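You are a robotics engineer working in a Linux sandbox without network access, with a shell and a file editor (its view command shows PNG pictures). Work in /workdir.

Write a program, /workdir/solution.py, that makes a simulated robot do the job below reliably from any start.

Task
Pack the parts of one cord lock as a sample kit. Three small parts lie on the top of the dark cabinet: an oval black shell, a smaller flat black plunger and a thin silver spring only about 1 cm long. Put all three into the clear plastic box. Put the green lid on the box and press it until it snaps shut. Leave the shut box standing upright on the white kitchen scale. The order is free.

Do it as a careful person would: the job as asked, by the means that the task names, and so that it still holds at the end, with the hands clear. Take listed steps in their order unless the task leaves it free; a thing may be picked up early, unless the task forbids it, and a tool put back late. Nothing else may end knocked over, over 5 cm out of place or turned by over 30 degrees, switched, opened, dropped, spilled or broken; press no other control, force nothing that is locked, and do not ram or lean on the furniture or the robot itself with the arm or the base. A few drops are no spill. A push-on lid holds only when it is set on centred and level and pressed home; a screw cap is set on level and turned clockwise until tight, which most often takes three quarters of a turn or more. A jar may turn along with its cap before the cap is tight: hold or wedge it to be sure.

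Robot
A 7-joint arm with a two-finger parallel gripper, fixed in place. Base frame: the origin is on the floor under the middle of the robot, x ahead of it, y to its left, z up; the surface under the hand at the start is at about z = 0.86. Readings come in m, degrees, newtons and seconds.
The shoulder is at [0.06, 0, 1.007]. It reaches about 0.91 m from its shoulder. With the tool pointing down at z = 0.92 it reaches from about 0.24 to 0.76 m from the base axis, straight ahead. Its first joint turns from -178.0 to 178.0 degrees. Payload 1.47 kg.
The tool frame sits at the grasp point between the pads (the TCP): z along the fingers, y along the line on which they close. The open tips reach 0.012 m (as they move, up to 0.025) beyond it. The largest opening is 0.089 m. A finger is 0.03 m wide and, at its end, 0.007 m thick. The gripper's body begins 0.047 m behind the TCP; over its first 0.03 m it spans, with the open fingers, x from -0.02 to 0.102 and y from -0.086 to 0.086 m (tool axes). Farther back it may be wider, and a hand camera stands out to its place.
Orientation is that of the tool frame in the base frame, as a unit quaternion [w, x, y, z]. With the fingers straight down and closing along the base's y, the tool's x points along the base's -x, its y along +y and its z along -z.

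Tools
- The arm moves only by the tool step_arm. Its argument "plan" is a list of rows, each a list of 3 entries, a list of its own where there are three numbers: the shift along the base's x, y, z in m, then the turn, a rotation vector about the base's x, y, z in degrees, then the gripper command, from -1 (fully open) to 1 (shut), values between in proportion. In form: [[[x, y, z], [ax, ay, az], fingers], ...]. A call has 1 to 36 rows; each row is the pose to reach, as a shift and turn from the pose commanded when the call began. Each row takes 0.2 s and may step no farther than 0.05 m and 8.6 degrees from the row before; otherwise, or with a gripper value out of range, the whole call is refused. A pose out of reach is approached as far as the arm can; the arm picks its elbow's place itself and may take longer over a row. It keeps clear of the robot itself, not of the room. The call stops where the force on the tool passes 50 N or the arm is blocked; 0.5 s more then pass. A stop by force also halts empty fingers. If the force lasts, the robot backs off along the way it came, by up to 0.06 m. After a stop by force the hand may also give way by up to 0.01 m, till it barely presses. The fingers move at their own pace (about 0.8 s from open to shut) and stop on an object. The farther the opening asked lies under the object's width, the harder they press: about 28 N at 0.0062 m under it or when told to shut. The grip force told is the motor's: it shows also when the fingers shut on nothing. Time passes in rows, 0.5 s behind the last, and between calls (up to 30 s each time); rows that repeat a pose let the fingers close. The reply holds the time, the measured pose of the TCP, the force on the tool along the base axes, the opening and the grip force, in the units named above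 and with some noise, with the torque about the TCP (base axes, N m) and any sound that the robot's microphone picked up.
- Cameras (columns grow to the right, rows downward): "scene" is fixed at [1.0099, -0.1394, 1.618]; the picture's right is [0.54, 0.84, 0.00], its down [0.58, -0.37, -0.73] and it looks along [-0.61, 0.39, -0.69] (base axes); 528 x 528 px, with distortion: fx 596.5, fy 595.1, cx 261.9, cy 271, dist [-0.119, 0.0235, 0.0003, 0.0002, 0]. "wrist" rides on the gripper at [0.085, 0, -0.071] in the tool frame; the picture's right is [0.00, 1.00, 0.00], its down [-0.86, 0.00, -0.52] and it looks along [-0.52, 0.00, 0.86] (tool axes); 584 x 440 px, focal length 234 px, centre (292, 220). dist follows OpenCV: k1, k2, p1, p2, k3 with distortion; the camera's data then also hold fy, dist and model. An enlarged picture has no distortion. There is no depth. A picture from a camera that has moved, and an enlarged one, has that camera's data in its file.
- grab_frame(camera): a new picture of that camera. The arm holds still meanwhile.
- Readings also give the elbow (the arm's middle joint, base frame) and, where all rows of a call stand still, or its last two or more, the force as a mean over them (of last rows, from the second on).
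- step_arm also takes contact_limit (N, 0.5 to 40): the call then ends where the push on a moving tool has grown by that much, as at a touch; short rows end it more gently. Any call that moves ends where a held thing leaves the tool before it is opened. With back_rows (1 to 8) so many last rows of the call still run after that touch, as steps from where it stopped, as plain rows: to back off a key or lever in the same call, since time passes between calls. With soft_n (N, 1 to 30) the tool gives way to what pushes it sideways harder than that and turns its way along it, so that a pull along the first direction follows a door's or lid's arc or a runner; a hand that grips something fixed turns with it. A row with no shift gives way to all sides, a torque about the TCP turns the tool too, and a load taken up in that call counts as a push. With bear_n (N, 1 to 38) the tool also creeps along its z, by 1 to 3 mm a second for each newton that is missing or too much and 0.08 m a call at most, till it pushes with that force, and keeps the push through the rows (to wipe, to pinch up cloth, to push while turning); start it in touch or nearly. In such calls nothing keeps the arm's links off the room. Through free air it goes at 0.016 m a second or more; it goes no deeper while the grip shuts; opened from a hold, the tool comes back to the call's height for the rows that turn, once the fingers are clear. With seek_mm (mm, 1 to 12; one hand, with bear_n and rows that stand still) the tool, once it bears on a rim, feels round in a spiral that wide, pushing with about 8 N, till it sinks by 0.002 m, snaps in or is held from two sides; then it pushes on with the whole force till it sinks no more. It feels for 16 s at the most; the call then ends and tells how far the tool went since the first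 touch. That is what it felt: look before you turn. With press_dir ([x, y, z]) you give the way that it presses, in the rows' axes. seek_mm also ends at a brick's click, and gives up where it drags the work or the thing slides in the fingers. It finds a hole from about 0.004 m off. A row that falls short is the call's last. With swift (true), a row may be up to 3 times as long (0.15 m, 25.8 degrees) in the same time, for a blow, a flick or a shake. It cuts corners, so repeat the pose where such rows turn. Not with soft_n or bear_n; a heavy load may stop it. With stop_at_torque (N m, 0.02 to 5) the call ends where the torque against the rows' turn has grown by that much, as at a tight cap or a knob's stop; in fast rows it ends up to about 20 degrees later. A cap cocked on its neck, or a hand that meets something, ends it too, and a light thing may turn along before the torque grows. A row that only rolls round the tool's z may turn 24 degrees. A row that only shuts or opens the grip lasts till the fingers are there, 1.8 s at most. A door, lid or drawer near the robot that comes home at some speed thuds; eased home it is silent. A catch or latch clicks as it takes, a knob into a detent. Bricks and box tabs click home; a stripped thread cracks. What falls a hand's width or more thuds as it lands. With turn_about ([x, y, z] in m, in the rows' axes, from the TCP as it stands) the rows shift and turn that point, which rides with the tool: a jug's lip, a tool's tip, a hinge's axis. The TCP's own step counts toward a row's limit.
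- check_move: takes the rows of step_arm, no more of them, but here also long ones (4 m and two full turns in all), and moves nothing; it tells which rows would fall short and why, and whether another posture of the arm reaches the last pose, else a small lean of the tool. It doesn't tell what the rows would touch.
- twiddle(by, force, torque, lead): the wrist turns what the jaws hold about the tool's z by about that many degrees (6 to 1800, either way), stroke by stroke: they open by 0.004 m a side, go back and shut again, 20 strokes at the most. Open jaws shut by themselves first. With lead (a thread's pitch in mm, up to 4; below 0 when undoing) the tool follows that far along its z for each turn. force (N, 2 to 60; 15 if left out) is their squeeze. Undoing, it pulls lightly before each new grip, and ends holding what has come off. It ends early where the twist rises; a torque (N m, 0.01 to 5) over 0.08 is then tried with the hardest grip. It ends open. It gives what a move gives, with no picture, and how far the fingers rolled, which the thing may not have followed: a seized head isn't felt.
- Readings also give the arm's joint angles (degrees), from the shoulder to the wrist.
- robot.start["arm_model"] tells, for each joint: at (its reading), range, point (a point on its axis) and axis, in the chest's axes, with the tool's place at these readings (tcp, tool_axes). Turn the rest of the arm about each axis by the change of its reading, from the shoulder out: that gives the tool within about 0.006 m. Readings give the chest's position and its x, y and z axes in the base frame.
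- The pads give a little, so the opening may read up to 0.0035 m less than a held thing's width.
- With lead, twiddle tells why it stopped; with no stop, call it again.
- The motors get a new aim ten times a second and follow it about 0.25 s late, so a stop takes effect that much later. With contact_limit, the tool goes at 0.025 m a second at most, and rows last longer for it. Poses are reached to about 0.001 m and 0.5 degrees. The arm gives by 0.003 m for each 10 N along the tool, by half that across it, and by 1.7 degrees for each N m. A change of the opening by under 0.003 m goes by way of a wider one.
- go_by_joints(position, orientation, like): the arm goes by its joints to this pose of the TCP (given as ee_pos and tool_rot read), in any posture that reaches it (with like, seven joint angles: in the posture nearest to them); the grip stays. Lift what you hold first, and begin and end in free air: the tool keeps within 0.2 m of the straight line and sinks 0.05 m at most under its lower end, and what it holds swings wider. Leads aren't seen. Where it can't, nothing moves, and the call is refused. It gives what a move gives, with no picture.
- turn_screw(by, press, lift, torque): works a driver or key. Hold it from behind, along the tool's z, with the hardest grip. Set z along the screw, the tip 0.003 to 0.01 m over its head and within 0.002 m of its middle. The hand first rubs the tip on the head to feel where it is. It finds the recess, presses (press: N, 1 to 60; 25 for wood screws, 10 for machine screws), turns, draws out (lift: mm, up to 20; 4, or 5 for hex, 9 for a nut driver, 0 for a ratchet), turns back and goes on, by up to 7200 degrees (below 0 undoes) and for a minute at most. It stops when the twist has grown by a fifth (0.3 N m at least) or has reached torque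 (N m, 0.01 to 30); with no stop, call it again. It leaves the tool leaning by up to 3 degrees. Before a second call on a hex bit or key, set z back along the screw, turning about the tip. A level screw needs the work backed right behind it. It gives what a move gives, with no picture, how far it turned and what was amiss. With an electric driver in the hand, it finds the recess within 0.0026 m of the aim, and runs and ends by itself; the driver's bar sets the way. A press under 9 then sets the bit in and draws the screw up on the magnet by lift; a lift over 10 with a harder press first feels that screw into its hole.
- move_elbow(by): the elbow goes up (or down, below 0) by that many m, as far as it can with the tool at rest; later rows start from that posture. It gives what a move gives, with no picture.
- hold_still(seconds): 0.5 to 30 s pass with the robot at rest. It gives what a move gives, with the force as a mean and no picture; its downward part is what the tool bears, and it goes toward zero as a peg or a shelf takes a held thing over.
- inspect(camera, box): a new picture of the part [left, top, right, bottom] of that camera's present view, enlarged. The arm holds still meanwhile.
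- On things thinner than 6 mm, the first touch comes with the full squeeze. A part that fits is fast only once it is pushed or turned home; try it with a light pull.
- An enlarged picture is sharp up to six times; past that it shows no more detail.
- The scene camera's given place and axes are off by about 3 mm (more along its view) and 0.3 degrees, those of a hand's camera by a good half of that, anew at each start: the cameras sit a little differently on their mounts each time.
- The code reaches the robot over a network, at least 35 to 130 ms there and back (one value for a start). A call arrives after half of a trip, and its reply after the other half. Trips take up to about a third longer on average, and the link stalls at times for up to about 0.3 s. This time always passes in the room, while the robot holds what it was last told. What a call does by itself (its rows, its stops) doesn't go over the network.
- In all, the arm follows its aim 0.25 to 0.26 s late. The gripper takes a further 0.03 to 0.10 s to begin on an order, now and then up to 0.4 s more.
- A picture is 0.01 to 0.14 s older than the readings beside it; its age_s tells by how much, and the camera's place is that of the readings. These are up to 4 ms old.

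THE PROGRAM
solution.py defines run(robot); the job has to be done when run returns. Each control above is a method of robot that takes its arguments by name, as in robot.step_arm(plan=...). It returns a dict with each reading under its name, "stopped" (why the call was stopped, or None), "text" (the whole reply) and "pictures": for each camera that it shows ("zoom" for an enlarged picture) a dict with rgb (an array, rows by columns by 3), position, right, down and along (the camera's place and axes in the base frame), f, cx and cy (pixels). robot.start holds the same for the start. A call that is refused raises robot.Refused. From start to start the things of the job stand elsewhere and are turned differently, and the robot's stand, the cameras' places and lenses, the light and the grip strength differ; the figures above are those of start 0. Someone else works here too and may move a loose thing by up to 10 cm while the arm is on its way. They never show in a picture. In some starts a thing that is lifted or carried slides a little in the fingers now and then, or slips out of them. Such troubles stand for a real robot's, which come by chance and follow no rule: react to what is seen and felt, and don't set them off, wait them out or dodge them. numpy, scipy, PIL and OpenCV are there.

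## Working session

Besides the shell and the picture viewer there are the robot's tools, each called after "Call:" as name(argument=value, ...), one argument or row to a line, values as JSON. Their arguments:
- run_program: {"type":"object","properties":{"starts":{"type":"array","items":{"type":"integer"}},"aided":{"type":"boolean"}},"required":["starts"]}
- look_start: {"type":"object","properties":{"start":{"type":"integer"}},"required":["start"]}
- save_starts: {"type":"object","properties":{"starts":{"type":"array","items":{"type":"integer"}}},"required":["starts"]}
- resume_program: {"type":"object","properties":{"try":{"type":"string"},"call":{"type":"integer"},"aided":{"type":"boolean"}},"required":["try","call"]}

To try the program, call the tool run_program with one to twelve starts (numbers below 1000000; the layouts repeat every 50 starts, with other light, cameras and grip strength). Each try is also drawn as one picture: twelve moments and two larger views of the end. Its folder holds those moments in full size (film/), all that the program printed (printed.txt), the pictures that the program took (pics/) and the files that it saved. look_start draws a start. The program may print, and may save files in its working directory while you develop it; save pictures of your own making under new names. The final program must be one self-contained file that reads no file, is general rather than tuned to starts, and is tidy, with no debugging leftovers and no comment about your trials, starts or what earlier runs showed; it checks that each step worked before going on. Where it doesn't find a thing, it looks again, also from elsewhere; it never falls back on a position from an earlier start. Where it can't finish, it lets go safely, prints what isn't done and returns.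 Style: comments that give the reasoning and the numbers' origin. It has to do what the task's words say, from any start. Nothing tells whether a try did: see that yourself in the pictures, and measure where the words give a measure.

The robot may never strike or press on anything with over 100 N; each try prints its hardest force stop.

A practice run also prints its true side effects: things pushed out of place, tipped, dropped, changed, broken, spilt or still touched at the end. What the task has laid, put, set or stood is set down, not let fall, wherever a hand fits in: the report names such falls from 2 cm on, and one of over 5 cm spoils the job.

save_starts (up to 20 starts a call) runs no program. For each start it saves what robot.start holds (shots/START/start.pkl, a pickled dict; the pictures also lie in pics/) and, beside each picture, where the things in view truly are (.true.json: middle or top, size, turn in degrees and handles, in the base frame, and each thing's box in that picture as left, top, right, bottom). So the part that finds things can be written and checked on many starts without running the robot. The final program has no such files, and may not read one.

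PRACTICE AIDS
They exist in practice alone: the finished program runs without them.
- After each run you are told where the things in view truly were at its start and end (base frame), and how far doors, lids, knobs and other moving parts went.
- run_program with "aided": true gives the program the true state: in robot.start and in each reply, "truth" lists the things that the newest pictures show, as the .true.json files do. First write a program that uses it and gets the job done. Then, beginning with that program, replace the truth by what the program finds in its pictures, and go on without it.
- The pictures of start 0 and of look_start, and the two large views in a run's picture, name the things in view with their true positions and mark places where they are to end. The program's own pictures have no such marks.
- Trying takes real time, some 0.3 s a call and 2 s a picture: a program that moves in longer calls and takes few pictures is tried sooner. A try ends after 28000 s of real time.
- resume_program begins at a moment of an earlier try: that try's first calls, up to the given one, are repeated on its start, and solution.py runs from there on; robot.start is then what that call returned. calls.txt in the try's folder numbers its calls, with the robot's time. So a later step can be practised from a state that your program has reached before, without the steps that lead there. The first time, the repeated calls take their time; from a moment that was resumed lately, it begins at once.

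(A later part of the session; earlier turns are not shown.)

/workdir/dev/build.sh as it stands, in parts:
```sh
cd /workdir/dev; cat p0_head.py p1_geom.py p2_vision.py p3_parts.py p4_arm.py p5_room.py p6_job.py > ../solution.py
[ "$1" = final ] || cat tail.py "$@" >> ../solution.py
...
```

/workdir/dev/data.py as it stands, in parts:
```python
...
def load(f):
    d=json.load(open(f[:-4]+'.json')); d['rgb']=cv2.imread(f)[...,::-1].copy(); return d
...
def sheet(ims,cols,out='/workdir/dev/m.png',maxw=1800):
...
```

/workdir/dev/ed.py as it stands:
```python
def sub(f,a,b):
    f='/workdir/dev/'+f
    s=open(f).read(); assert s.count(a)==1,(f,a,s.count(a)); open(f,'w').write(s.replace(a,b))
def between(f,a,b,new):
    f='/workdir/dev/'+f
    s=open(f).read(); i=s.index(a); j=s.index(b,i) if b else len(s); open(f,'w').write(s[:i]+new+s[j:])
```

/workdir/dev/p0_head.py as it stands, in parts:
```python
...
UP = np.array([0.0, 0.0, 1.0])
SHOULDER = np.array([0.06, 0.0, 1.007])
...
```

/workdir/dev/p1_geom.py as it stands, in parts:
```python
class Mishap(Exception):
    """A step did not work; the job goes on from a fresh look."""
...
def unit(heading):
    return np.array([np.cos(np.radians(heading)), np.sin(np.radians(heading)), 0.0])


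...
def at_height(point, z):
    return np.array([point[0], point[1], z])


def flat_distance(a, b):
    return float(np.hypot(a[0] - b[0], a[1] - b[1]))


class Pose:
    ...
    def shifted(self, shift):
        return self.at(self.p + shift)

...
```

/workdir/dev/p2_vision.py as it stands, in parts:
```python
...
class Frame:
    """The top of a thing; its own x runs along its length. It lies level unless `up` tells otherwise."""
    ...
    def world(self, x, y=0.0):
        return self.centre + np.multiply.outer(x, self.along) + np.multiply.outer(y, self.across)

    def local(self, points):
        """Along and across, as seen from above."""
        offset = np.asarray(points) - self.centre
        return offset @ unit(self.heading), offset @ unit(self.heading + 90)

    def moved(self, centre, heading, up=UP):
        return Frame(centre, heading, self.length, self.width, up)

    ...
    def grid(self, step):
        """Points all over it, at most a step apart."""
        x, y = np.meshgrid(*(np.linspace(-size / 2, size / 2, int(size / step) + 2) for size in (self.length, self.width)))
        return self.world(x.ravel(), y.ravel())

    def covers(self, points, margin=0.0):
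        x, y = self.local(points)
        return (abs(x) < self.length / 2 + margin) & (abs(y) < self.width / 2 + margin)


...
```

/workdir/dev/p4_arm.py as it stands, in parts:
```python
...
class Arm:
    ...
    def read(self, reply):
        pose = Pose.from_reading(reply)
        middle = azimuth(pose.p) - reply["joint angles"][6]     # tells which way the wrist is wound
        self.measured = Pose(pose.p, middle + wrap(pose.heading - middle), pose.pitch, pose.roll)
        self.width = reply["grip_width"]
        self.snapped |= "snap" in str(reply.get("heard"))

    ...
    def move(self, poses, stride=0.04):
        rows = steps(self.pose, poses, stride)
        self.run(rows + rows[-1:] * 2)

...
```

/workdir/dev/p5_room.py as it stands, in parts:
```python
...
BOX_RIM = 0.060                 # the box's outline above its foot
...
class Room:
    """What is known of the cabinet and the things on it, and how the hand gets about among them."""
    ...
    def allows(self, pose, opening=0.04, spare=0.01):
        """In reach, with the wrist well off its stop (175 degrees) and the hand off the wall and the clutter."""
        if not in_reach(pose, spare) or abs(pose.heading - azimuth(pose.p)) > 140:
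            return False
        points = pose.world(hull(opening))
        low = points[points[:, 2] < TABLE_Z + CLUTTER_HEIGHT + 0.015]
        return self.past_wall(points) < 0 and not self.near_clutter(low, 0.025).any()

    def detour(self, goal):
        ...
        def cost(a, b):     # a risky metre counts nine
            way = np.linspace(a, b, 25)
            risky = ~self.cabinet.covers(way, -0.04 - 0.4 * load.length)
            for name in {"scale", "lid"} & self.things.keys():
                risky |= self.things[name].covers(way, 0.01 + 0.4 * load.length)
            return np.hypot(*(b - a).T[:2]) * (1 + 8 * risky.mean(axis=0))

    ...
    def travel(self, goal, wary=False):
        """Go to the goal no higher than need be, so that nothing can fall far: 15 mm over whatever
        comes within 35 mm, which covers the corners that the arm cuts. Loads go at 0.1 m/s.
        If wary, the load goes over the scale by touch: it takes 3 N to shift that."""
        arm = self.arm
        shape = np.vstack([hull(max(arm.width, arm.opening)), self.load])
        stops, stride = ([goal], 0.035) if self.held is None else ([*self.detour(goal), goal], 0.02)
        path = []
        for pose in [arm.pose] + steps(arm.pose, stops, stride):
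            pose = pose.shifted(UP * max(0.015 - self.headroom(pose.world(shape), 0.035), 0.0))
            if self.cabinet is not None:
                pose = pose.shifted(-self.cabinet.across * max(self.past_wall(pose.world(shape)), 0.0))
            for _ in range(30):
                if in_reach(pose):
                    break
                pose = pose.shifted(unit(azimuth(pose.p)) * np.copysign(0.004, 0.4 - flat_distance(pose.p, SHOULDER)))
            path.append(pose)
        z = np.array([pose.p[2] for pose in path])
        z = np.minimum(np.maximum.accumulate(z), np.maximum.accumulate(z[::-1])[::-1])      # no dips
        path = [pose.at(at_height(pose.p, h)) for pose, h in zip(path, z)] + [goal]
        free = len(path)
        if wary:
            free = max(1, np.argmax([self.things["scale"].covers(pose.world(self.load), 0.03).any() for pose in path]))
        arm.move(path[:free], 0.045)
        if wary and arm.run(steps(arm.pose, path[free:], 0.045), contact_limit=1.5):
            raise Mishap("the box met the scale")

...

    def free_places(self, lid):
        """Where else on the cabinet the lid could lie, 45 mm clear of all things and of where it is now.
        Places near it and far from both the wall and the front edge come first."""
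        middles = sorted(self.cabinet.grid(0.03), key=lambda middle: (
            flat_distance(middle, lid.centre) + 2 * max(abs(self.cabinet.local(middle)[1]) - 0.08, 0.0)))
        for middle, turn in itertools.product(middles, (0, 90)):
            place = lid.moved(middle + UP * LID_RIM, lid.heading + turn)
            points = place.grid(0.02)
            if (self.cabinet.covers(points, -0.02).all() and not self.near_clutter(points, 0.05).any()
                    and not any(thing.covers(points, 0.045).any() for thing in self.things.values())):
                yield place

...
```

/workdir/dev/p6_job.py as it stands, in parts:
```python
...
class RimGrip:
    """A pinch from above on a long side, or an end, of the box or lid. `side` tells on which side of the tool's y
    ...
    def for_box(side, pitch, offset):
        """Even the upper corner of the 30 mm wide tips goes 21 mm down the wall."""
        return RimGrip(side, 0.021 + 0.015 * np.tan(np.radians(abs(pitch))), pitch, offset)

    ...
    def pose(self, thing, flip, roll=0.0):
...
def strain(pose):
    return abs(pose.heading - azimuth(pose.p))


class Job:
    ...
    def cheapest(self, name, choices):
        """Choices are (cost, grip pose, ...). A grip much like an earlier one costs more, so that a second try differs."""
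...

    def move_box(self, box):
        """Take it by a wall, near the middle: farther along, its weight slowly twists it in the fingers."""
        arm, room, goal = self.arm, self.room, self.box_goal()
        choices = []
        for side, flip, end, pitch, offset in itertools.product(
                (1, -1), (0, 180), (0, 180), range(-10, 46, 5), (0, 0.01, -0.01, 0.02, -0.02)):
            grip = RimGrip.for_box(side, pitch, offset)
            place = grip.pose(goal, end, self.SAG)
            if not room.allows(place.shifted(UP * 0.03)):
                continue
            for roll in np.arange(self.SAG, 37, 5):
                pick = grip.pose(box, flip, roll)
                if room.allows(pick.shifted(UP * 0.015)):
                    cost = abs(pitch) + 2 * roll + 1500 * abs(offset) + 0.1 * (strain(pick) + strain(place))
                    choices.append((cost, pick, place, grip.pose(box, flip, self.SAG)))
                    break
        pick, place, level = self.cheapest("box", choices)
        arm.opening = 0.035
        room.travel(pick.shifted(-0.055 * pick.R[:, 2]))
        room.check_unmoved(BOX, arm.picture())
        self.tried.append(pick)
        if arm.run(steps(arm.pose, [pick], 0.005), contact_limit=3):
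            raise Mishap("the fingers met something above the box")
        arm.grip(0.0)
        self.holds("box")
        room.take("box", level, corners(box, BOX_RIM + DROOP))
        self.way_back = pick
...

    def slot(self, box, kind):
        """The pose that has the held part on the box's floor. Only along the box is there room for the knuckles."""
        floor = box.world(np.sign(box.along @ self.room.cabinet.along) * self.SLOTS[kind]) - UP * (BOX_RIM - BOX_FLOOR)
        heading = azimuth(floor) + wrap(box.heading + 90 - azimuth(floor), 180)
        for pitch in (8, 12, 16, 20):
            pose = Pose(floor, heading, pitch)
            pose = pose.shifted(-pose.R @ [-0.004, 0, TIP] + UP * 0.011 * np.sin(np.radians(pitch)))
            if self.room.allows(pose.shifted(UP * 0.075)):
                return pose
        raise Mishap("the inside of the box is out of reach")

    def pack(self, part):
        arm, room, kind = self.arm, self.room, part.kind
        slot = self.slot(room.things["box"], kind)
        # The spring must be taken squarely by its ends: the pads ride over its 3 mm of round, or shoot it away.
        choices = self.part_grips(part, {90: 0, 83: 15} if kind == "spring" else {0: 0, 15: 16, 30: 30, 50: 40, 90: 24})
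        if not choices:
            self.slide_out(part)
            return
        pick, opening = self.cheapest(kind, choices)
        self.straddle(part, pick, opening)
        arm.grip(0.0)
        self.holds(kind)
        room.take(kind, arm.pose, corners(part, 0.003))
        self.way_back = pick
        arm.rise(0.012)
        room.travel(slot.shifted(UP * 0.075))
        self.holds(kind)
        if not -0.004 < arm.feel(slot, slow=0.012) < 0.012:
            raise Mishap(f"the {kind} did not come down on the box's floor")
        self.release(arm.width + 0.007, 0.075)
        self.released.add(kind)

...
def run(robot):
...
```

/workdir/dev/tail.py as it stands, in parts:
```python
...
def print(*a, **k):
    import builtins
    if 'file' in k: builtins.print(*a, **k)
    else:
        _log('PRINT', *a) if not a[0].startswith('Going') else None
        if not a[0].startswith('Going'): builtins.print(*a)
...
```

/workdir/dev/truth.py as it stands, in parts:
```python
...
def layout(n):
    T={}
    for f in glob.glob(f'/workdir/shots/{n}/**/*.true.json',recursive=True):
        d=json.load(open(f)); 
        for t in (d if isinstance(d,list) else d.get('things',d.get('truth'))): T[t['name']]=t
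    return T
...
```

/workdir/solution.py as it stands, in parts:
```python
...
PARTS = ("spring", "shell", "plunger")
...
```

```bash
cd /workdir/dev && sed -n 236,440p p6_job.py; cat tail.py; cat ev.sh ed.py
```

```text
    def lid_choices(self, lid, box, ways):
        choices = []
        for (grip, end), flip, roll in itertools.product(ways, (0, 180), range(0, 26, 5)):
            pick = grip.pose(lid, flip, roll)
            if self.room.allows(pick.shifted(UP * 0.02), spare=0.005):
                tight = not self.room.fits(pick, 0.03, 0.005, "lid")
                cost = (200 * tight + 4 * roll + 4 * abs(grip.pitch) + 1500 * abs(grip.offset) + 50 * grip.at_end
                        + 0.2 * (strain(pick) + strain(grip.pose(box, end))))
                choices.append((cost, pick, grip, flip, roll, end))
        return choices

    def take_lid(self, lid, grip, flip, roll, depth=LID_RIM):
        """Pinch the raised rim. It stands only 4 mm over the recess, so the inner finger first touches down in that."""
        arm, room = self.arm, self.room
        pick, was_shut = grip.pose(lid, flip, roll), arm.snapped
        arm.opening = 0.03
        room.travel(pick.shifted(UP * 0.04))
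        room.check_unmoved(LID, arm.picture())
        self.tried.append(pick)
        if abs(arm.feel(pick, slow=0.012, beyond=0.012)) > 0.012:
            raise Mishap("the inner finger did not come down on the lid")
        # If it drags on that floor, or meets the rim before the outer finger does, the lid rocks on its tabs
        # and ducks away. The small move inwards also frees the joints, which would swallow a bare rise of 0.7 mm.
        arm.move([arm.pose.shifted(UP * (0.0007 + 0.00016 * roll) + 0.003 * grip.side * pick.R[:, 1])])
        arm.grip(0.0)
        self.holds("lid")
        if arm.snapped and not was_shut:
            raise Mishap("the lid has snapped shut at the touch")
        room.take("lid", grip.pose(lid, flip), corners(lid, depth))
        self.way_back, self.lid_loose = pick, True
        arm.rise(0.012)

    def move_lid(self, lid, goal):
        """Carry the lid and set it down by touch. If it lies level on the box, that may come along.
        No fine aim is needed here, so the hand may also pitch, and take it off the middle or by an end."""
        arm = self.arm
        depth = BOX_RIM + LID_SEAT if lid.tilt < 6 and lid.centre[2] > TABLE_Z + BOX_RIM else LID_RIM
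        grips = [RimGrip.for_lid(side, pitch, *where) for side in (1, -1) for pitch in (0, 12, -12, 24, -24)
                 for where in ((0.0, False), (0.03, False), (-0.03, False), (0.0, True))]
        ways = self.lid_grips(goal.raised(-LID_SEAT), grips=grips)
        _, grip, flip, roll, end = self.cheapest("lid", self.lid_choices(lid, goal, ways))
        self.take_lid(lid, grip, flip, roll, depth)
        place, above = grip.pose(goal, end), max(TABLE_Z + depth - goal.centre[2], 0.0) + 0.02
        self.room.travel(place.shifted(UP * above), wary=arm.snapped)
        self.holds("lid")
        height = arm.feel(place, slow=above, beyond=0.012)
        if height < -0.012:
            raise Mishap("the lid did not come down")
        arm.snapped |= height > 0.035       # a lid that bears the box is shut
        self.release(0.024, 0.02)

    def lay_lid_aside(self, lid):
        goal = next((place for place in self.room.free_places(lid) if len(self.lid_grips(place, 0.02)) > 2), None)
        if goal is None:
            raise Mishap("there is no room for the lid")
        self.move_lid(lid, goal)

    def fetch_lid(self, box):
        room = self.room
        lid = room.things.get("lid") or room.locate(LID)[0]
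        choices = self.lid_choices(lid, box, self.lid_grips(box))
        if choices:
            # Box and lid in hand are measured with the hand turned the same way, so the camera's mounting error cancels.
            _, grip, _, _, end = self.cheapest("lid", choices)
            box, _ = room.locate(BOX, 0.25, grip.pose(box, end).heading)
            if not room.stands_on_pan(box):
                raise Mishap("the box has been moved")
        lid, _ = room.locate(LID)
        choices = self.lid_choices(lid, box, self.lid_grips(box))
        if not choices:
            self.lay_lid_aside(lid)
            return
        _, grip, flip, roll, end = self.cheapest("lid", choices)
        self.take_lid(lid, grip, flip, roll)
        self.put_lid(box, grip, end)

    def put_lid(self, box, grip, end):
        """The skirt clears the box's flange by 0.5 mm a side, less than the arm can aim. So the lid is laid
        on 2 mm towards the hand, where its near side sinks over the flange, and is then pushed home."""
        arm, room = self.arm, self.room
        seat = grip.pose(box.raised(LID_SEAT), end)
        room.travel(seat.shifted(UP * 0.026))
        self.holds("lid")
        share, held = LID.refine(arm.picture(), room.carried())
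        if share < 0.35:
            raise Mishap("the lid has shifted in the fingers")
        turned = Pose(seat.p, arm.measured.heading + wrap(box.heading - held.heading, 180))
        seat = turned.at(at_height(box.centre - turned.R @ arm.measured.local(held.centre), seat.p[2]))
        inward = grip.side * unit(box.heading + end - 90)
        # A tab that lands on an end of the box stops the lid 18 mm high; the skirt stops it 9 mm high.
        for along in (0.0, 0.0014, -0.0014, 0.0028, -0.0028, 0.0042, -0.0042):
            goal = seat.shifted(along * box.along - 0.002 * inward)
            arm.move([arm.pose.at(at_height(arm.pose.p, seat.p[2] + 0.024)), goal.shifted(UP * 0.024)], 0.003)
            height = arm.feel(goal, slow=0.024)
            self.holds("lid")
            if height < 0.015:
                break
        if not -0.004 < height < 0.015:
            raise Mishap("the lid did not go down over the box")
        self.release(0.022, 0.02 - height)
        if height > 0.004:
            self.push_lid(box, inward)
        room.things["lid"] = held.moved(box.centre + UP * LID_SEAT, box.heading)
        self.press_lid(room.things["lid"])

    def push_lid(self, box, inward):
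        """Push the near skirt with the back of the shut fingers (7 mm thick) until the far skirt drops
        off the flange. The last 3 mm, which cover all errors, just slide the box along."""
        arm = self.arm
        touch = arm.pose.at(box.centre - (LID.width / 2 + 0.007) * inward + UP * (TIP + 0.001))
        start = touch.shifted(-0.009 * inward)
        arm.opening = 0.0
        arm.move([start.at(at_height(start.p, arm.pose.p[2]))], 0.01)
        if arm.run(steps(arm.pose, [start], 0.004), contact_limit=2):
            raise Mishap("the lid does not lie where it was put")
        arm.run(steps(start, [touch.shifted(0.003 * inward)] * 3, 0.001), contact_limit=4)
        arm.move([start, start.shifted(UP * 0.025)], 0.006)

    def press_lid(self, lid):
        """Press the middle with shut fingers, first gently; 30 N is well within what a kitchen scale bears."""
        arm, room = self.arm, self.room
        headings = sorted(azimuth(lid.centre) + np.arange(-100, 101, 20), key=lambda h: abs(h - arm.pose.heading))
        poses = [Pose(lid.centre, heading, pitch) for pitch in (0, 6, 12, 18) for heading in headings]
        poses = [pose.shifted(-pose.R @ [-0.015 * np.sign(pose.pitch), 0, TIP]) for pose in poses]
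        pose = next((pose for pose in poses if room.allows(pose.shifted(UP * 0.02), 0.0)), None)
        if pose is None:
            raise Mishap("the lid is out of reach")
        arm.opening = 0.0
        room.travel(pose.shifted(UP * 0.02))
        for force in (12, 30):
            arm.feel(pose, beyond=0.02, force=force)
            arm.move([pose.shifted(UP * 0.012)], 0.005)
            if arm.snapped:
                return
        raise Mishap("the lid did not snap")

    # -------------------------------------------------------------- the order of work
    def step(self):
        """Look at the state of things and do what is next. True once all is done. The box goes on the scale
        first: there it is within easy reach, and the parts show against the white."""
        room = self.room
        if not room.surveyed:
            room.survey()
        if room.pan is None:
            room.measure_pan()
        if self.arm.snapped:
            room.things.pop("box", None)        # from now on the lid stands for both
            lid, view = room.locate(LID)
            room.check_scale(view)
            self.on_scale = room.stands_on_pan(lid.raised(-LID_SEAT))
            if not self.on_scale:
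                self.move_lid(lid, self.box_goal().raised(LID_SEAT))
            return self.on_scale
        if self.lid_loose:
            lid, _ = room.locate(LID)
            if lid.highest > TABLE_Z + LID_RIM + 0.01:
                self.lay_lid_aside(lid)
                return False
            self.lid_loose = False
        box, view = room.locate(BOX, 0.27)
        if room.pan.covers(box.centre, 0.03):
            room.check_scale(view)
        self.on_scale = room.stands_on_pan(box)
        if not self.on_scale or not self.lid_grips(box):
            self.move_box(box)
            return False
        self.packed = self.contents(box)
        missing = [kind for kind in PARTS if kind not in self.packed]
        part = room.locate_part(missing) if missing else None
        if part is not None:
            self.pack(part)
        elif self.released.issuperset(missing):     # they were let go of in the box and lie nowhere else
            self.packed.update(missing)
            self.fetch_lid(box)
        elif not self.looked_under_lid:     # it stands on two tabs, so a part fits under it
            self.lay_lid_aside(room.locate(LID)[0])
            self.looked_under_lid = True
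        else:
            raise Mishap("a part was not found")
        return False

    def left_to_do(self):
        left = [f"the {kind} is not in the box" for kind in PARTS if kind not in self.packed]
        return left + ["the lid is not shut"] * (not self.arm.snapped) + ["the box is not on the scale"] * (not self.on_scale)


def run(robot):
    job, mishaps = Job(robot), collections.Counter()
    for _ in range(30):     # six steps do the job; the rest are for mishaps
        try:
            if job.step():
                print("Done: the three parts are in the shut box, which stands on the scale.")
                return
        except Mishap as mishap:
            print(f"Going on from a fresh look, since {mishap}.")
            job.let_go()
            mishaps[str(mishap)] += 1
            if mishaps[str(mishap)] == 3:       # no chance any more: perhaps the room was seen wrongly
                job.room.surveyed = False
            elif mishaps[str(mishap)] == 7:
                break
    print(f"Not done: {'; '.join(job.left_to_do())}.")


# ================= dev logging (not part of the final program)
import functools, traceback, time
_T = {}; _LOG = open('log.txt', 'w'); _N = {'box': 'spare lidded box', 'lid': 'lid', 'scale': 'kitchen scale', 'shell': 'cord lock shell', 'plunger': 'cord lock plunger', 'spring': 'small spring'}
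_S = {'t': 0, 'n': 0}
def _log(*a):
    print(f"[{_S['n']:3d} {_S['t']:5.1f}]", *a, file=_LOG, flush=True)
def _v(p): return '(' + ','.join(f'{x:.4f}' for x in p) + ')'
def _p(p): return f'{_v(p.p)} h{p.heading:.1f} p{p.pitch:.1f} r{p.roll:.1f}'
def _err(name, f):
    t = _T.get(_N[name])
    if f is None or not t or 'centre' not in t: return ''
    d = (f.centre - t['centre']) * 1000
    return f" err along {d @ f.along:.1f} across {d @ f.across:.1f} yaw {wrap(f.heading - t['yaw'], 90):.1f} tilt {t.get('tilt')} z {t['foot_top_z']}"
def _f(f): return 'None' if f is None else f'{_v(f.centre)} h{f.heading:.1f} {f.length*1000:.1f}x{f.width*1000:.1f}'
def _wrap(owner, name, after=None, before=None):
    g = globals() if owner is None else None
    fn = g[name] if g else getattr(owner, name)
    def w(*a, **k):
        if before: before(*a, **k)
        r = fn(*a, **k)
        if after: after(r, *a, **k)
        return r
    if g: g[name] = w
    else: setattr(owner, name, w)
class _Robot:
    def __init__(s, r): s.r = r; s.start = r.start; s.Refused = r.Refused; s.note(r.start, None)
    def __getattr__(s, n):
        def f(**k):
            o = getattr(s.r, n)(**k); _S['n'] += 1; s.note(o, k.get('plan') and k['plan'][-1][2]); return o
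        return f
    def note(s, reply, g):
        _S['t'] = reply.get('time', _S['t'])
        if g is not None: _S['g'] = g
        for t in reply.get('truth') or []:
            o = _T.get(t['name']); _T[t['name']] = t
            if o and 'centre' in t and t['name'] != _N.get(_S.get('held')) and np.linalg.norm(np.array(o['centre']) - t['centre']) > 0.012:
                _log('  TRUTH moved', t['name'], o['centre'], '->', t['centre'], t.get('yaw'), t.get('tilt'))
        x = reply.get('stopped')
        if x and 'as much as was asked' not in x: _log('  STOP', x[:300])
        if reply.get('heard'): _log('  HEARD', reply['heard'])
_wrap(Arm, 'feel', lambda r, a, goal, **k: _log(f'  feel {r*1000:.1f} xy err {flat_distance(goal.p, a.measured.p)*1000:.1f} at', _p(a.measured), 'w', a.width))
_wrap(Arm, 'grip', lambda r, a, o: _log(f'  grip {o:.4f} -> {a.width}'))
_wrap(Room, 'travel', lambda r, a, goal, **k: np.linalg.norm(goal.p - a.arm.measured.p) > 0.003 and _log('  travel off', _p(goal), _p(a.arm.measured)))
_wrap(Outline, 'match', lambda r, o, *a, **k: _log(f'  match {o.name} {r[0]:.2f}', _f(r[1])))
_wrap(Outline, 'refine', lambda r, o, *a: _log(f'  refine {o.name} {r[0]:.2f}', _f(r[1]), _err(o.name, r[1])))
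_wrap(None, 'find_cabinet', lambda r, v: _log('cabinet', _f(r)))
_wrap(Room, 'parts_on_cabinet', lambda r, *a, **k: _log('  parts', *[f'[{p.kind} {_f(p)}{_err(p.kind, p)[:36]}]' for p in r]))
_wrap(Job, 'contents', lambda r, *a: _log('contents', r))
_wrap(Job, 'straddle', before=lambda j, p, pose, o: _log('  part_grip', _p(pose), f'open {o:.3f} skew {wrap(pose.heading - p.heading, 180):.0f}'))
for _n in ('move_box', 'pack', 'slide_out', 'fetch_lid', 'lay_lid_aside', 'put_lid', 'push_lid', 'press_lid', 'move_lid', 'let_go'):
    _wrap(Job, _n, before=lambda *a, _n=_n, **k: _log(_n.upper(), getattr(a[-1], 'kind', '')))
def _rel():
    L, B = _T.get('lid'), _T.get('spare lidded box')
    if L and B and 'centre' in L:
        d = (np.array(L['centre']) - B['centre']) * 1000
        _log(f"  lid-box u {d @ unit(L['yaw']):.1f} v {d @ unit(L['yaw'] + 90):.1f} z {d[2]:.0f} tilt {L['tilt']} yaw {wrap(L['yaw'] - B['yaw'], 180)}")
_wrap(Job, 'push_lid', lambda *a: _rel(), lambda *a: _rel())
_wrap(Mishap, '__init__', before=lambda s, m: _log('MISHAP', m))
_wrap(Room, 'take', lambda r, s, n, *a: _S.update(held=n))
_wrap(Room, 'leave', lambda r, s: _S.update(held=None))
def print(*a, **k):
    import builtins
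    if 'file' in k: builtins.print(*a, **k)
    else:
        _log('PRINT', *a) if not a[0].startswith('Going') else None
        if not a[0].startswith('Going'): builtins.print(*a)
def _clut(r, s):
    x, y = s.cabinet.local(s.clutter); lab = np.round(x / 0.05) * 100 + np.round(y / 0.05)
    _log('clutter', round(s.cabinet.length, 2), len(x), sorted({(round(a / 0.05) * 5, round(b / 0.05) * 5) for a, b in zip(x, y)}))
_wrap(Room, 'survey', _clut)
_wrap(Room, 'check_unmoved', before=lambda s, o, v: _log('  CHECK', o.name))
_run = run
def run(robot):
    t0 = time.time()
    try: _run(_Robot(robot))
    except Exception:
        _log(traceback.format_exc()); raise
    _log('END real', round(time.time() - t0))
# usage: ev.sh RUNPREFIX [n]: one line per event
for d in /workdir/runs/$1_start*; do echo "== $(basename $d) $(tail -2 $d/log.txt | tr '\n' ' ' | sed 's/\[[^]]*\]//g' | cut -c1-60)"; grep "MISHAP\|LANDED\|Error\|LAY_LID\|SLIDE_OUT\|MOVE_BOX\|PUT_LID" $d/log.txt | grep -v "hold the load\|row 0:" | sed 's/the arm stopped in//; s/MISHAP/!/; s/LANDED \([a-z]*\) \[[^]]*\] yaw [^ ]*/v\1/; s/from pan //; s/the inner finger did not come down on the lid/inner/; s/the fingers do not hold the/nohold/; s/LAY_LID_ASIDE/ASIDE/; s/the held thing left the tool/slip/; s/  */ /g; s/^\[ *\([0-9]*\)[^]]*\]/\1/' | awk '{k=$0; sub(/^[0-9]*/,"",k); if(k!=p && k!=pp) printf "%s; ", $0; else n++; pp=p; p=k} END{if(n) printf "(+%d repeats)", n; print ""}' | cut -c1-${2:-700}; done
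def sub(f,a,b):
    f='/workdir/dev/'+f
    s=open(f).read(); assert s.count(a)==1,(f,a,s.count(a)); open(f,'w').write(s.replace(a,b))
def between(f,a,b,new):
    f='/workdir/dev/'+f
    s=open(f).read(); i=s.index(a); j=s.index(b,i) if b else len(s); open(f,'w').write(s[:i]+new+s[j:])
```

```bash
cd /workdir/dev && cat truth.py && cat x_drop.py x_droppart.py && cat data.py | head -50
```

```text
import sys,json,glob,pickle; sys.path.insert(0,'/workdir/dev')
from data import *
exec(src('p0_head','p1_geom','p2_vision','p3_parts','p4_arm','p5_room','p6_job'))
def layout(n):
    T={}
    for f in glob.glob(f'/workdir/shots/{n}/**/*.true.json',recursive=True):
        d=json.load(open(f)); 
        for t in (d if isinstance(d,list) else d.get('things',d.get('truth'))): T[t['name']]=t
    return T
if __name__=='__main__':
    print(glob.glob('/workdir/shots/5/*/*')); T=layout(5); print(T.keys()); print(T.get('kitchen scale pan'))

# ---- dev: inject drops
import random
_D = dict(at=None, goal=None)
def _before_travel(room, goal, **k):
    _D['at'] = None
    name = room.held and room.held[0]
    if name and DROPS.get(name, 0) > 0 and not _S.get('letting'):
        d = flat_distance(room.arm.pose.p, goal.p)
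        lo, hi = RANGE[name]
        _D.update(at=random.uniform(min(lo, d), min(hi, d)), goal=goal.p, room=room, name=name)
_wrap(Room, 'travel', lambda *a, **k: _D.update(at=None), _before_travel)
_wrap(Job, 'let_go', lambda *a: _S.update(letting=False), lambda *a: _S.update(letting=True))
_getattr = _Robot.__getattr__
def _ga(s, n):
    f = _getattr(s, n)
    if n != 'step_arm': return f
    def g(plan, **k):
        if _D['at'] is not None:
            arm = _D['room'].arm
            ds = [flat_distance(arm.pose.p + np.array(r[0]), _D['goal']) for r in plan]
            hit = [i for i, d in enumerate(ds) if d <= _D['at']]
            if hit:
                i = hit[0]; op = 1 - 2 * (arm.width + 0.012) / FULL_OPEN
                plan = [[r[0], r[1], op if j >= i - 1 else r[2]] for j, r in enumerate(plan[:i + 2])]
                k.pop('contact_limit', None)
                o = f(plan=plan, **k); o['stopped'] = 'stopped in row 0: the held thing left the tool; injected'
                _log('INJECT', _D['name'], f"{_D['at']:.3f} before goal, z {o['ee_pos'][2]}")
                DROPS[_D['name']] -= 1; _D['at'] = None
                o2 = _getattr(s, 'grab_frame')(camera='scene'); o2 = _getattr(s, 'grab_frame')(camera='wrist')
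                t = _T.get(_N[_D['name']], {})
                if 'centre' in t: _log('LANDED', _D['name'], t['centre'], 'yaw', t.get('yaw'), 'tilt', t.get('tilt'), 'from pan', (np.array(_D['room'].pan.local(np.array(t['centre']))) * 1000).round())
                return o
        return f(plan=plan, **k)
    return g
_Robot.__getattr__ = _ga
DROPS = {'spring': 2, 'shell': 2, 'plunger': 2}; RANGE = {k: (0.03, 0.2) for k in PARTS}
class _End(Exception): pass
def _end(j, b): raise _End
Job.fetch_lid = _end
_run2 = run
def run(robot):
    try: _run(_Robot(robot))
    except _End: _log('PRINT Packed'); _log('END')
    except Exception: _log(traceback.format_exc())
import json,glob,cv2,numpy as np,os
def load(f):
    d=json.load(open(f[:-4]+'.json')); d['rgb']=cv2.imread(f)[...,::-1].copy(); return d
def pics(run,kind): return [load(f) for f in sorted(glob.glob(f'/workdir/runs/{run}/pics/*_{kind}.png'))]
def src(*names):
    return ''.join(open(f'/workdir/dev/{n}.py').read() for n in names)
def sheet(ims,cols,out='/workdir/dev/m.png',maxw=1800):
    H=max(i.shape[0] for i in ims);W=max(i.shape[1] for i in ims);o=[]
    for i in ims:
        if i.ndim==2: i=np.dstack([i]*3)
        c=np.zeros((H+2,W+2,3),np.uint8); c[:i.shape[0],:i.shape[1]]=np.clip(i,0,255); o.append(c)
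    while len(o)%cols: o.append(o[0]*0)
    s=np.vstack([np.hstack(o[r:r+cols]) for r in range(0,len(o),cols)])
    if s.shape[1]>maxw: f=maxw/s.shape[1]; s=cv2.resize(s,None,fx=f,fy=f,interpolation=cv2.INTER_AREA)
    cv2.imwrite(out,s[...,::-1])
def logpics(run):
    """picture files in the order of the calls that took them, with the wrapper's call number"""
    calls=[l.split() for l in open(f'/workdir/runs/{run}/calls.txt')]
    ns=[int(c[0]) for c in calls if c[-1] in('inspect','grab_frame')]
    fs=[f for f in sorted(glob.glob(f'/workdir/runs/{run}/pics/*.png'),key=lambda f:int(os.path.basename(f).split('_')[0])) if not os.path.basename(f).startswith('000')]
    return dict(zip(ns,fs))
```

```bash
cd /workdir/dev && cat > t_lay.py <<'E'
from truth import *
import matplotlib
E
python - <<'E'
import sys; sys.path.insert(0,'/workdir/dev')
from truth import *
T=layout(5)
for k,v in T.items(): print(k,{a:b for a,b in v.items() if a not in('name','box')})
E
ls /workdir/runs | tail -3; grep -h "^.\{12\}cabinet" /workdir/runs/04[0-9]_start*/log.txt | tail -3
```

```text
cord lock shell {'centre': [0.108, 0.481, 0.863], 'size': [0.022, 0.015, 0.007], 'yaw': -97.0, 'tilt': 0, 'foot_top_z': [0.86, 0.867]}
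spare lidded box {'centre': [0.626, 0.412, 0.89], 'size': [0.162, 0.09, 0.061], 'yaw': -61.0, 'tilt': 0, 'foot_top_z': [0.86, 0.921]}
cord lock plunger {'centre': [0.261, 0.527, 0.862], 'size': [0.016, 0.012, 0.004], 'yaw': -73.0, 'tilt': 0, 'foot_top_z': [0.86, 0.864]}
kitchen scale pan {'top': [0.322, 0.679, 0.878], 'size': [0.146, 0.14], 'yaw': -45.0}
lid {'centre': [0.323, 0.242, 0.878], 'size': [0.17, 0.098, 0.017], 'yaw': 45.0, 'tilt': 0, 'foot_top_z': [0.87, 0.887]}
049_start37
049_start38
049_start39
[  7  17.2] cabinet (0.5350,-0.0700,0.8600) h270.2 920.0x520.0
[ 79 175.4] cabinet (0.5350,-0.0700,0.8600) h269.8 920.0x520.0
[ 83 183.6] cabinet (0.5350,-0.0700,0.8600) h270.2 920.0x520.0
```

```bash
cd /workdir/dev && python - <<'E'
import sys; sys.path.insert(0,'/workdir/dev')
from ed import *
sub('p2_vision.py','''    def covers(self, points, margin=0.0):
        x, y = self.local(points)
        return (abs(x) < self.length / 2 + margin) & (abs(y) < self.width / 2 + margin)
''','''    def beyond(self, points):
        """How far the points lie outside it, as seen from above."""
        x, y = self.local(points)
        return np.maximum(abs(x) - self.length / 2, abs(y) - self.width / 2)

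    def covers(self, points, margin=0.0):
        return self.beyond(points) < margin
''')
E
cat > t_lay.py <<'E'
from truth import *
import re
class FakeArm: pass
def mk(n):
    T=layout(n)
    logs=[f for f in sorted(glob.glob('/workdir/runs/*_start*/log.txt')) if int(f.split('_start')[1].split('/')[0])%50==n]
    cab=None
    for f in logs[::-1]:
        m=re.findall(r'cabinet \(([-\d.]+),([-\d.]+),[-\d.]+\) h([-\d.]+) 920',open(f).read())
        if m: cab=list(map(float,m[-1])); break
    if cab is None: return None
    job=Job.__new__(Job); job.tried=[]; room=job.room=Room(None)
    room.cabinet=Frame([cab[0],cab[1],0.86],cab[2],.92,.52)
    p=T.get('kitchen scale pan')
    if not p or 'spare lidded box' not in T or 'lid' not in T: return None
    h=p['yaw']
    h=min((h+90*k for k in range(4)),key=lambda a:-unit(a)@room.cabinet.across)
    room.pan=Frame(p['top'],h-90,.146,.14)
    room.things['scale']=Frame(np.array(p['top'])-0.018*unit(h),h,.22,.17)
    b=T['spare lidded box']; room.things['box']=Frame(at_height(b['centre'],.92),b['yaw'],.162,.09)
    b=T['lid']; room.things['lid']=Frame(at_height(b['centre'],.884),b['yaw'],.17,.098)
    for k,nm in (('shell','cord lock shell'),('plunger','cord lock plunger'),('spring','small spring')):
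        if nm in T: t=T[nm]; room.things[k]=Frame(t['centre'],t['yaw'],*t['size'][:2])
    return job
if __name__=='__main__':
    ims=[]
    for n in range(40):
        job=mk(n)
        if job is None: print(n,'-'); continue
        r=job.room; box=r.things['box']; pts=box.grid(0.03)
        try: [job.slot(box,k) for k in PARTS]; ok=True
        except Mishap: ok=False
        print(n,'edge %.3f scale %.3f lid %.3f'%(-r.cabinet.beyond(pts).max(),r.things['scale'].beyond(pts).min(),r.things['lid'].beyond(pts).min()),'slot',ok,'parts',*['%.2f'%box.beyond(r.things[k].centre) for k in PARTS if k in r.things],'| to pan',*['%.2f'%flat_distance(r.pan.centre,r.things[k].centre) for k in PARTS if k in r.things])
        im=np.zeros((160,240,3),np.uint8)+40
        def px(p): x,y=r.cabinet.local(p); return np.stack([120+x*240,70-y*240],-1).astype(np.int32)
        for nm,c in (('cab',(90,50,30)),('scale',(255,255,255)),('box',(100,180,255)),('lid',(0,200,0))):
            t=r.cabinet if nm=='cab' else r.things[nm]
            cv2.fillPoly(im,[px(t.world(np.array([1,1,-1,-1])*t.length/2,np.array([1,-1,-1,1])*t.width/2))],c)
        for k in PARTS:
            if k in r.things: cv2.circle(im,tuple(map(int,px(r.things[k].centre))),2,(255,255,0),-1)
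        s=px(SHOULDER); cv2.circle(im,tuple(map(int,s)),int(.7*240),(255,0,0),1)
        cv2.putText(im,str(n),(2,152),0,.5,(255,255,255)); ims.append(im)
    sheet(ims,7)
E
python t_lay.py
```

```text
0 edge 0.177 scale 0.153 lid 0.073 slot True parts 0.17 0.17 | to pan 0.36 0.17
1 -
2 -
3 edge 0.136 scale 0.179 lid 0.063 slot True parts 0.11 0.04 | to pan 0.17 0.24
4 -
5 edge 0.044 scale 0.228 lid 0.184 slot True parts 0.37 0.22 | to pan 0.29 0.16
6 -
7 edge 0.032 scale 0.153 lid 0.192 slot True parts 0.36 0.26 | to pan 0.32 0.26
8 -
9 edge 0.129 scale 0.065 lid 0.131 slot True parts 0.18 | to pan 0.34
10 edge -0.023 scale 0.137 lid 0.194 slot False parts 0.19 0.26 | to pan 0.34 0.28
11 -
12 -
13 -
14 -
15 edge 0.095 scale 0.036 lid 0.168 slot False parts 0.32 0.22 | to pan 0.38 0.26
16 edge 0.105 scale 0.206 lid 0.070 slot True parts 0.19 0.20 | to pan 0.37 0.35
17 edge 0.143 scale 0.230 lid 0.043 slot True parts 0.16 0.33 | to pan 0.37 0.26
18 -
19 edge 0.010 scale 0.236 lid 0.170 slot True parts 0.14 0.48 | to pan 0.38 0.32
20 -
21 -
22 -
23 edge 0.190 scale 0.240 lid 0.058 slot True parts 0.22 0.08 | to pan 0.25 0.29
24 edge 0.013 scale 0.235 lid 0.162 slot False parts 0.31 0.39 | to pan 0.17 0.38
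25 -
26 edge 0.050 scale 0.162 lid 0.139 slot False parts 0.23 0.17 | to pan 0.19 0.23
27 edge 0.113 scale 0.049 lid 0.041 slot True parts 0.06 0.07 | to pan 0.40 0.36
28 edge 0.048 scale 0.128 lid 0.135 slot False parts 0.14 0.31 | to pan 0.32 0.23
29 edge 0.188 scale 0.206 lid 0.031 slot True parts 0.12 0.19 | to pan 0.38 0.29
30 -
31 edge 0.124 scale 0.186 lid 0.046 slot True parts 0.30 0.44 | to pan 0.34 0.25
32 -
33 -
34 -
35 -
36 -
37 -
38 edge 0.100 scale 0.025 lid 0.146 slot False parts 0.13 0.17 | to pan 0.23 0.27
39 edge 0.022 scale 0.181 lid 0.194 slot False parts 0.35 0.25 | to pan 0.29 0.35
```

View /workdir/dev/m.png

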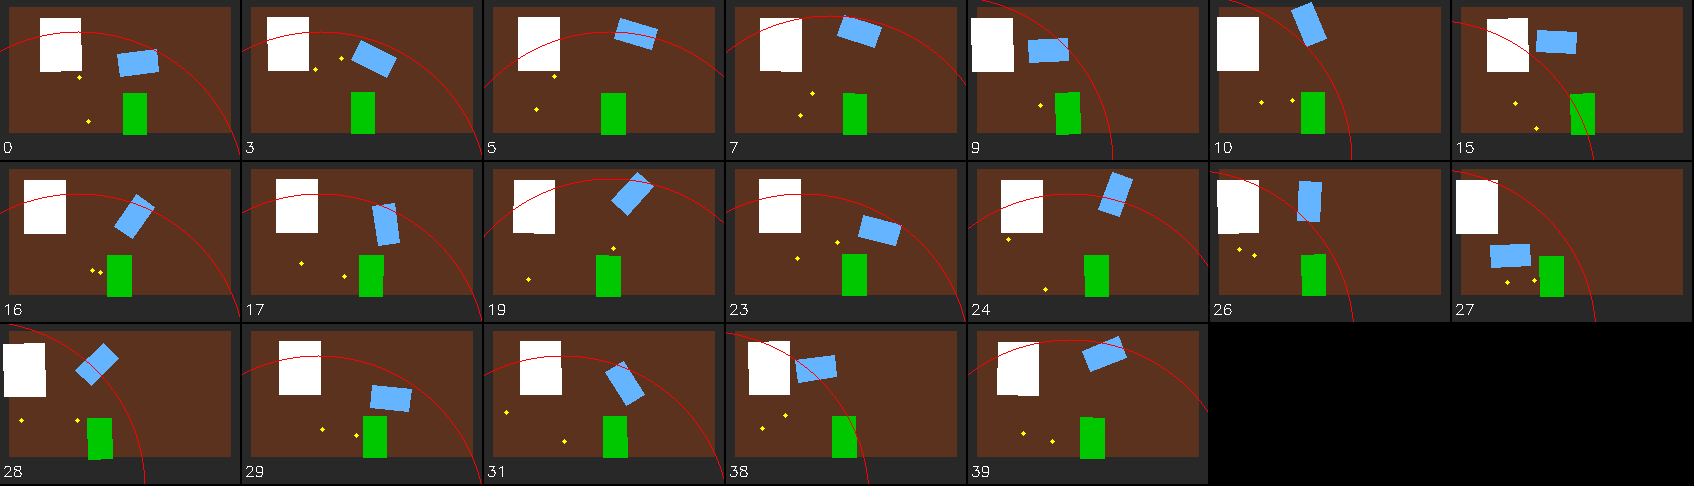

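```bash
cd /workdir/dev && cp p*.py tail.py bak/ && python - <<'E'
import sys; sys.path.insert(0,'/workdir/dev')
from ed import *
sub('p5_room.py','''            free = max(1, np.argmax([self.things["scale"].covers(pose.world(self.load), 0.03).any() for pose in path]))
        arm.move(path[:free], 0.045)
        if wary and arm.run(''','''            over = [self.things["scale"].covers(pose.world(self.load), 0.03).any() for pose in path]
            free = max(1, [*over, True].index(True))
        arm.move(path[:free], 0.045)
        if free < len(path) and arm.run(''')
sub('p5_room.py','''self.things[name].covers(way, 0.01 + 0.4 * load.length)''','''self.things[name].covers(way, 0.03 + 0.3 * load.length)''')
sub('p5_room.py','''    def free_places(self, lid):''','''    def elbow_room(self, box):
        """The width of the bare wood round a box standing there. The lid can be moved away, so it counts less."""
        points = box.grid(0.03)
        gaps = [-self.cabinet.beyond(points).max(), self.things["scale"].beyond(points).min()]
        if "lid" in self.things:
            gaps.append(self.things["lid"].beyond(points).min() + 0.02)
        return min(*gaps, box.beyond(self.clutter).min(initial=1.0) - 0.02)

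    def free_places(self, lid):''')
between('p6_job.py','''    def move_box(self, box):''','''        arm.opening = 0.035
''','''    def box_grips(self, box, goal):
        """The box is taken by a wall, near the middle: farther along, its weight slowly twists it in the fingers."""
        choices = []
        for side, flip, end, pitch, offset in itertools.product(
                (1, -1), (0, 180), (0, 180), range(-10, 46, 5), (0, 0.01, -0.01, 0.02, -0.02)):
            grip = RimGrip.for_box(side, pitch, offset)
            place = grip.pose(goal, end, self.SAG)
            if not self.room.allows(place.shifted(UP * 0.03)):
                continue
            for roll in np.arange(self.SAG, 37, 5):
                pick = grip.pose(box, flip, roll)
                if self.room.allows(pick.shifted(UP * 0.015)):
                    cost = abs(pitch) + 2 * roll + 1500 * abs(offset) + 0.1 * (strain(pick) + strain(place))
                    choices.append((cost, pick, place, grip.pose(box, flip, self.SAG)))
                    break
        return choices

    def packing_place(self, box, parts):
        """Where the box is best filled, or None: near the parts, but with room for the knuckles between, and with
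        bare wood all round, from which a part that slips can be picked up again. 0.11 m of it is plenty."""
        room = self.room

        def worth(place):
            width = min(room.elbow_room(place), place.beyond(parts).min() + 0.03, 0.11)
            way = np.linalg.norm(parts - place.centre, axis=1).mean() + flat_distance(place.centre, box.centre)
            return width - 0.05 * way + 0.03 * (place is box) if width > 0.055 else -1.0

        places = [box.moved(middle + UP * BOX_RIM, room.cabinet.heading + turn)
                  for middle in room.cabinet.grid(0.025) for turn in range(0, 180, 30)]
        for place in sorted([box, *places], key=worth, reverse=True):
            if worth(place) > -1.0 and all(self.slot(place, kind, 0.01 if place is box else 0.025) for kind in PARTS):
                if place is box or self.box_grips(box, place):
                    return place
        return None

    def move_box(self, box, goal):
        arm, room = self.arm, self.room
        pick, place, level = self.cheapest("box", self.box_grips(box, goal))
''')
sub('p6_job.py','''    def slot(self, box, kind):
        """The pose that has the held part on the box's floor. Only along the box is there room for the knuckles."""''','''    def slot(self, box, kind, spare=0.01):
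        """The pose that has the held part on the box's floor, or None. Only along the box is there room for the knuckles."""''')
sub('p6_job.py','''            if self.room.allows(pose.shifted(UP * 0.075)):
                return pose
        raise Mishap("the inside of the box is out of reach")
''','''            if self.room.allows(pose.shifted(UP * 0.075), spare=spare):
                return pose
        return None
''')
sub('p6_job.py','''        slot = self.slot(room.things["box"], kind)
''','''        slot = self.slot(room.things["box"], kind)
        if slot is None:
            raise Mishap("the inside of the box is out of reach")
''')
E
cat > t_place.py <<'E'
from t_lay import *
import time
ims=[]
for n in range(40):
    job=mk(n)
    if job is None: continue
    r=job.room; box=r.things['box']
    parts=[r.things[k].centre for k in PARTS if k in r.things]
    rng=np.random.default_rng(n)
    while len(parts)<3: parts.append(r.cabinet.world(r.cabinet.local(r.things['lid'].centre)[0]-rng.uniform(.09,.35),rng.uniform(-.22,-.05)))
    parts=np.array(parts); t=time.time()
    pl=job.packing_place(box,parts)
    print(n,'None' if pl is None else ('stay' if pl is box else 'move %.2f'%flat_distance(pl.centre,box.centre))+' room %.3f parts %.3f'%(r.elbow_room(pl),pl.beyond(parts).min()),'%.1fs'%(time.time()-t))
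    im=np.zeros((160,240,3),np.uint8)+40
    def px(p): x,y=r.cabinet.local(p); return np.stack([120+x*240,70-y*240],-1).astype(np.int32)
    for nm,c in (('cab',(90,50,30)),('scale',(255,255,255)),('box',(100,180,255)),('lid',(0,200,0)),('pl',(255,100,255))):
        t=r.cabinet if nm=='cab' else pl if nm=='pl' else r.things[nm]
        if t is not None: cv2.fillPoly(im,[px(t.world(np.array([1,1,-1,-1])*t.length/2,np.array([1,-1,-1,1])*t.width/2))],c)
    for p in parts: cv2.circle(im,tuple(map(int,px(p))),2,(255,255,0),-1)
    s=px(SHOULDER); cv2.circle(im,tuple(map(int,s)),int(.7*240),(255,0,0),1)
    cv2.putText(im,str(n),(2,152),0,.5,(255,255,255)); ims.append(im)
sheet(ims,7)
E
python t_place.py
```

```text
0 stay room 0.093 parts 0.170 0.7s
3 move 0.04 room 0.131 parts 0.090 1.1s
5 move 0.12 room 0.128 parts 0.162 1.0s
7 move 0.09 room 0.118 parts 0.138 1.2s
9 move 0.06 room 0.118 parts 0.137 1.0s
10 move 0.10 room 0.128 parts 0.167 1.0s
15 move 0.18 room 0.056 parts 0.062 1.1s
16 stay room 0.090 parts 0.192 0.7s
17 move 0.01 room 0.110 parts 0.179 1.1s
19 move 0.09 room 0.128 parts 0.111 1.3s
23 stay room 0.078 parts 0.075 0.7s
24 move 0.10 room 0.128 parts 0.193 1.1s
26 move 0.09 room 0.107 parts 0.145 0.9s
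27 move 0.20 room 0.112 parts 0.163 1.0s
28 move 0.04 room 0.119 parts 0.154 1.0s
29 move 0.10 room 0.132 parts 0.151 1.0s
31 move 0.03 room 0.132 parts 0.214 1.0s
38 move 0.08 room 0.085 parts 0.197 1.0s
39 move 0.10 room 0.128 parts 0.170 1.3s
```

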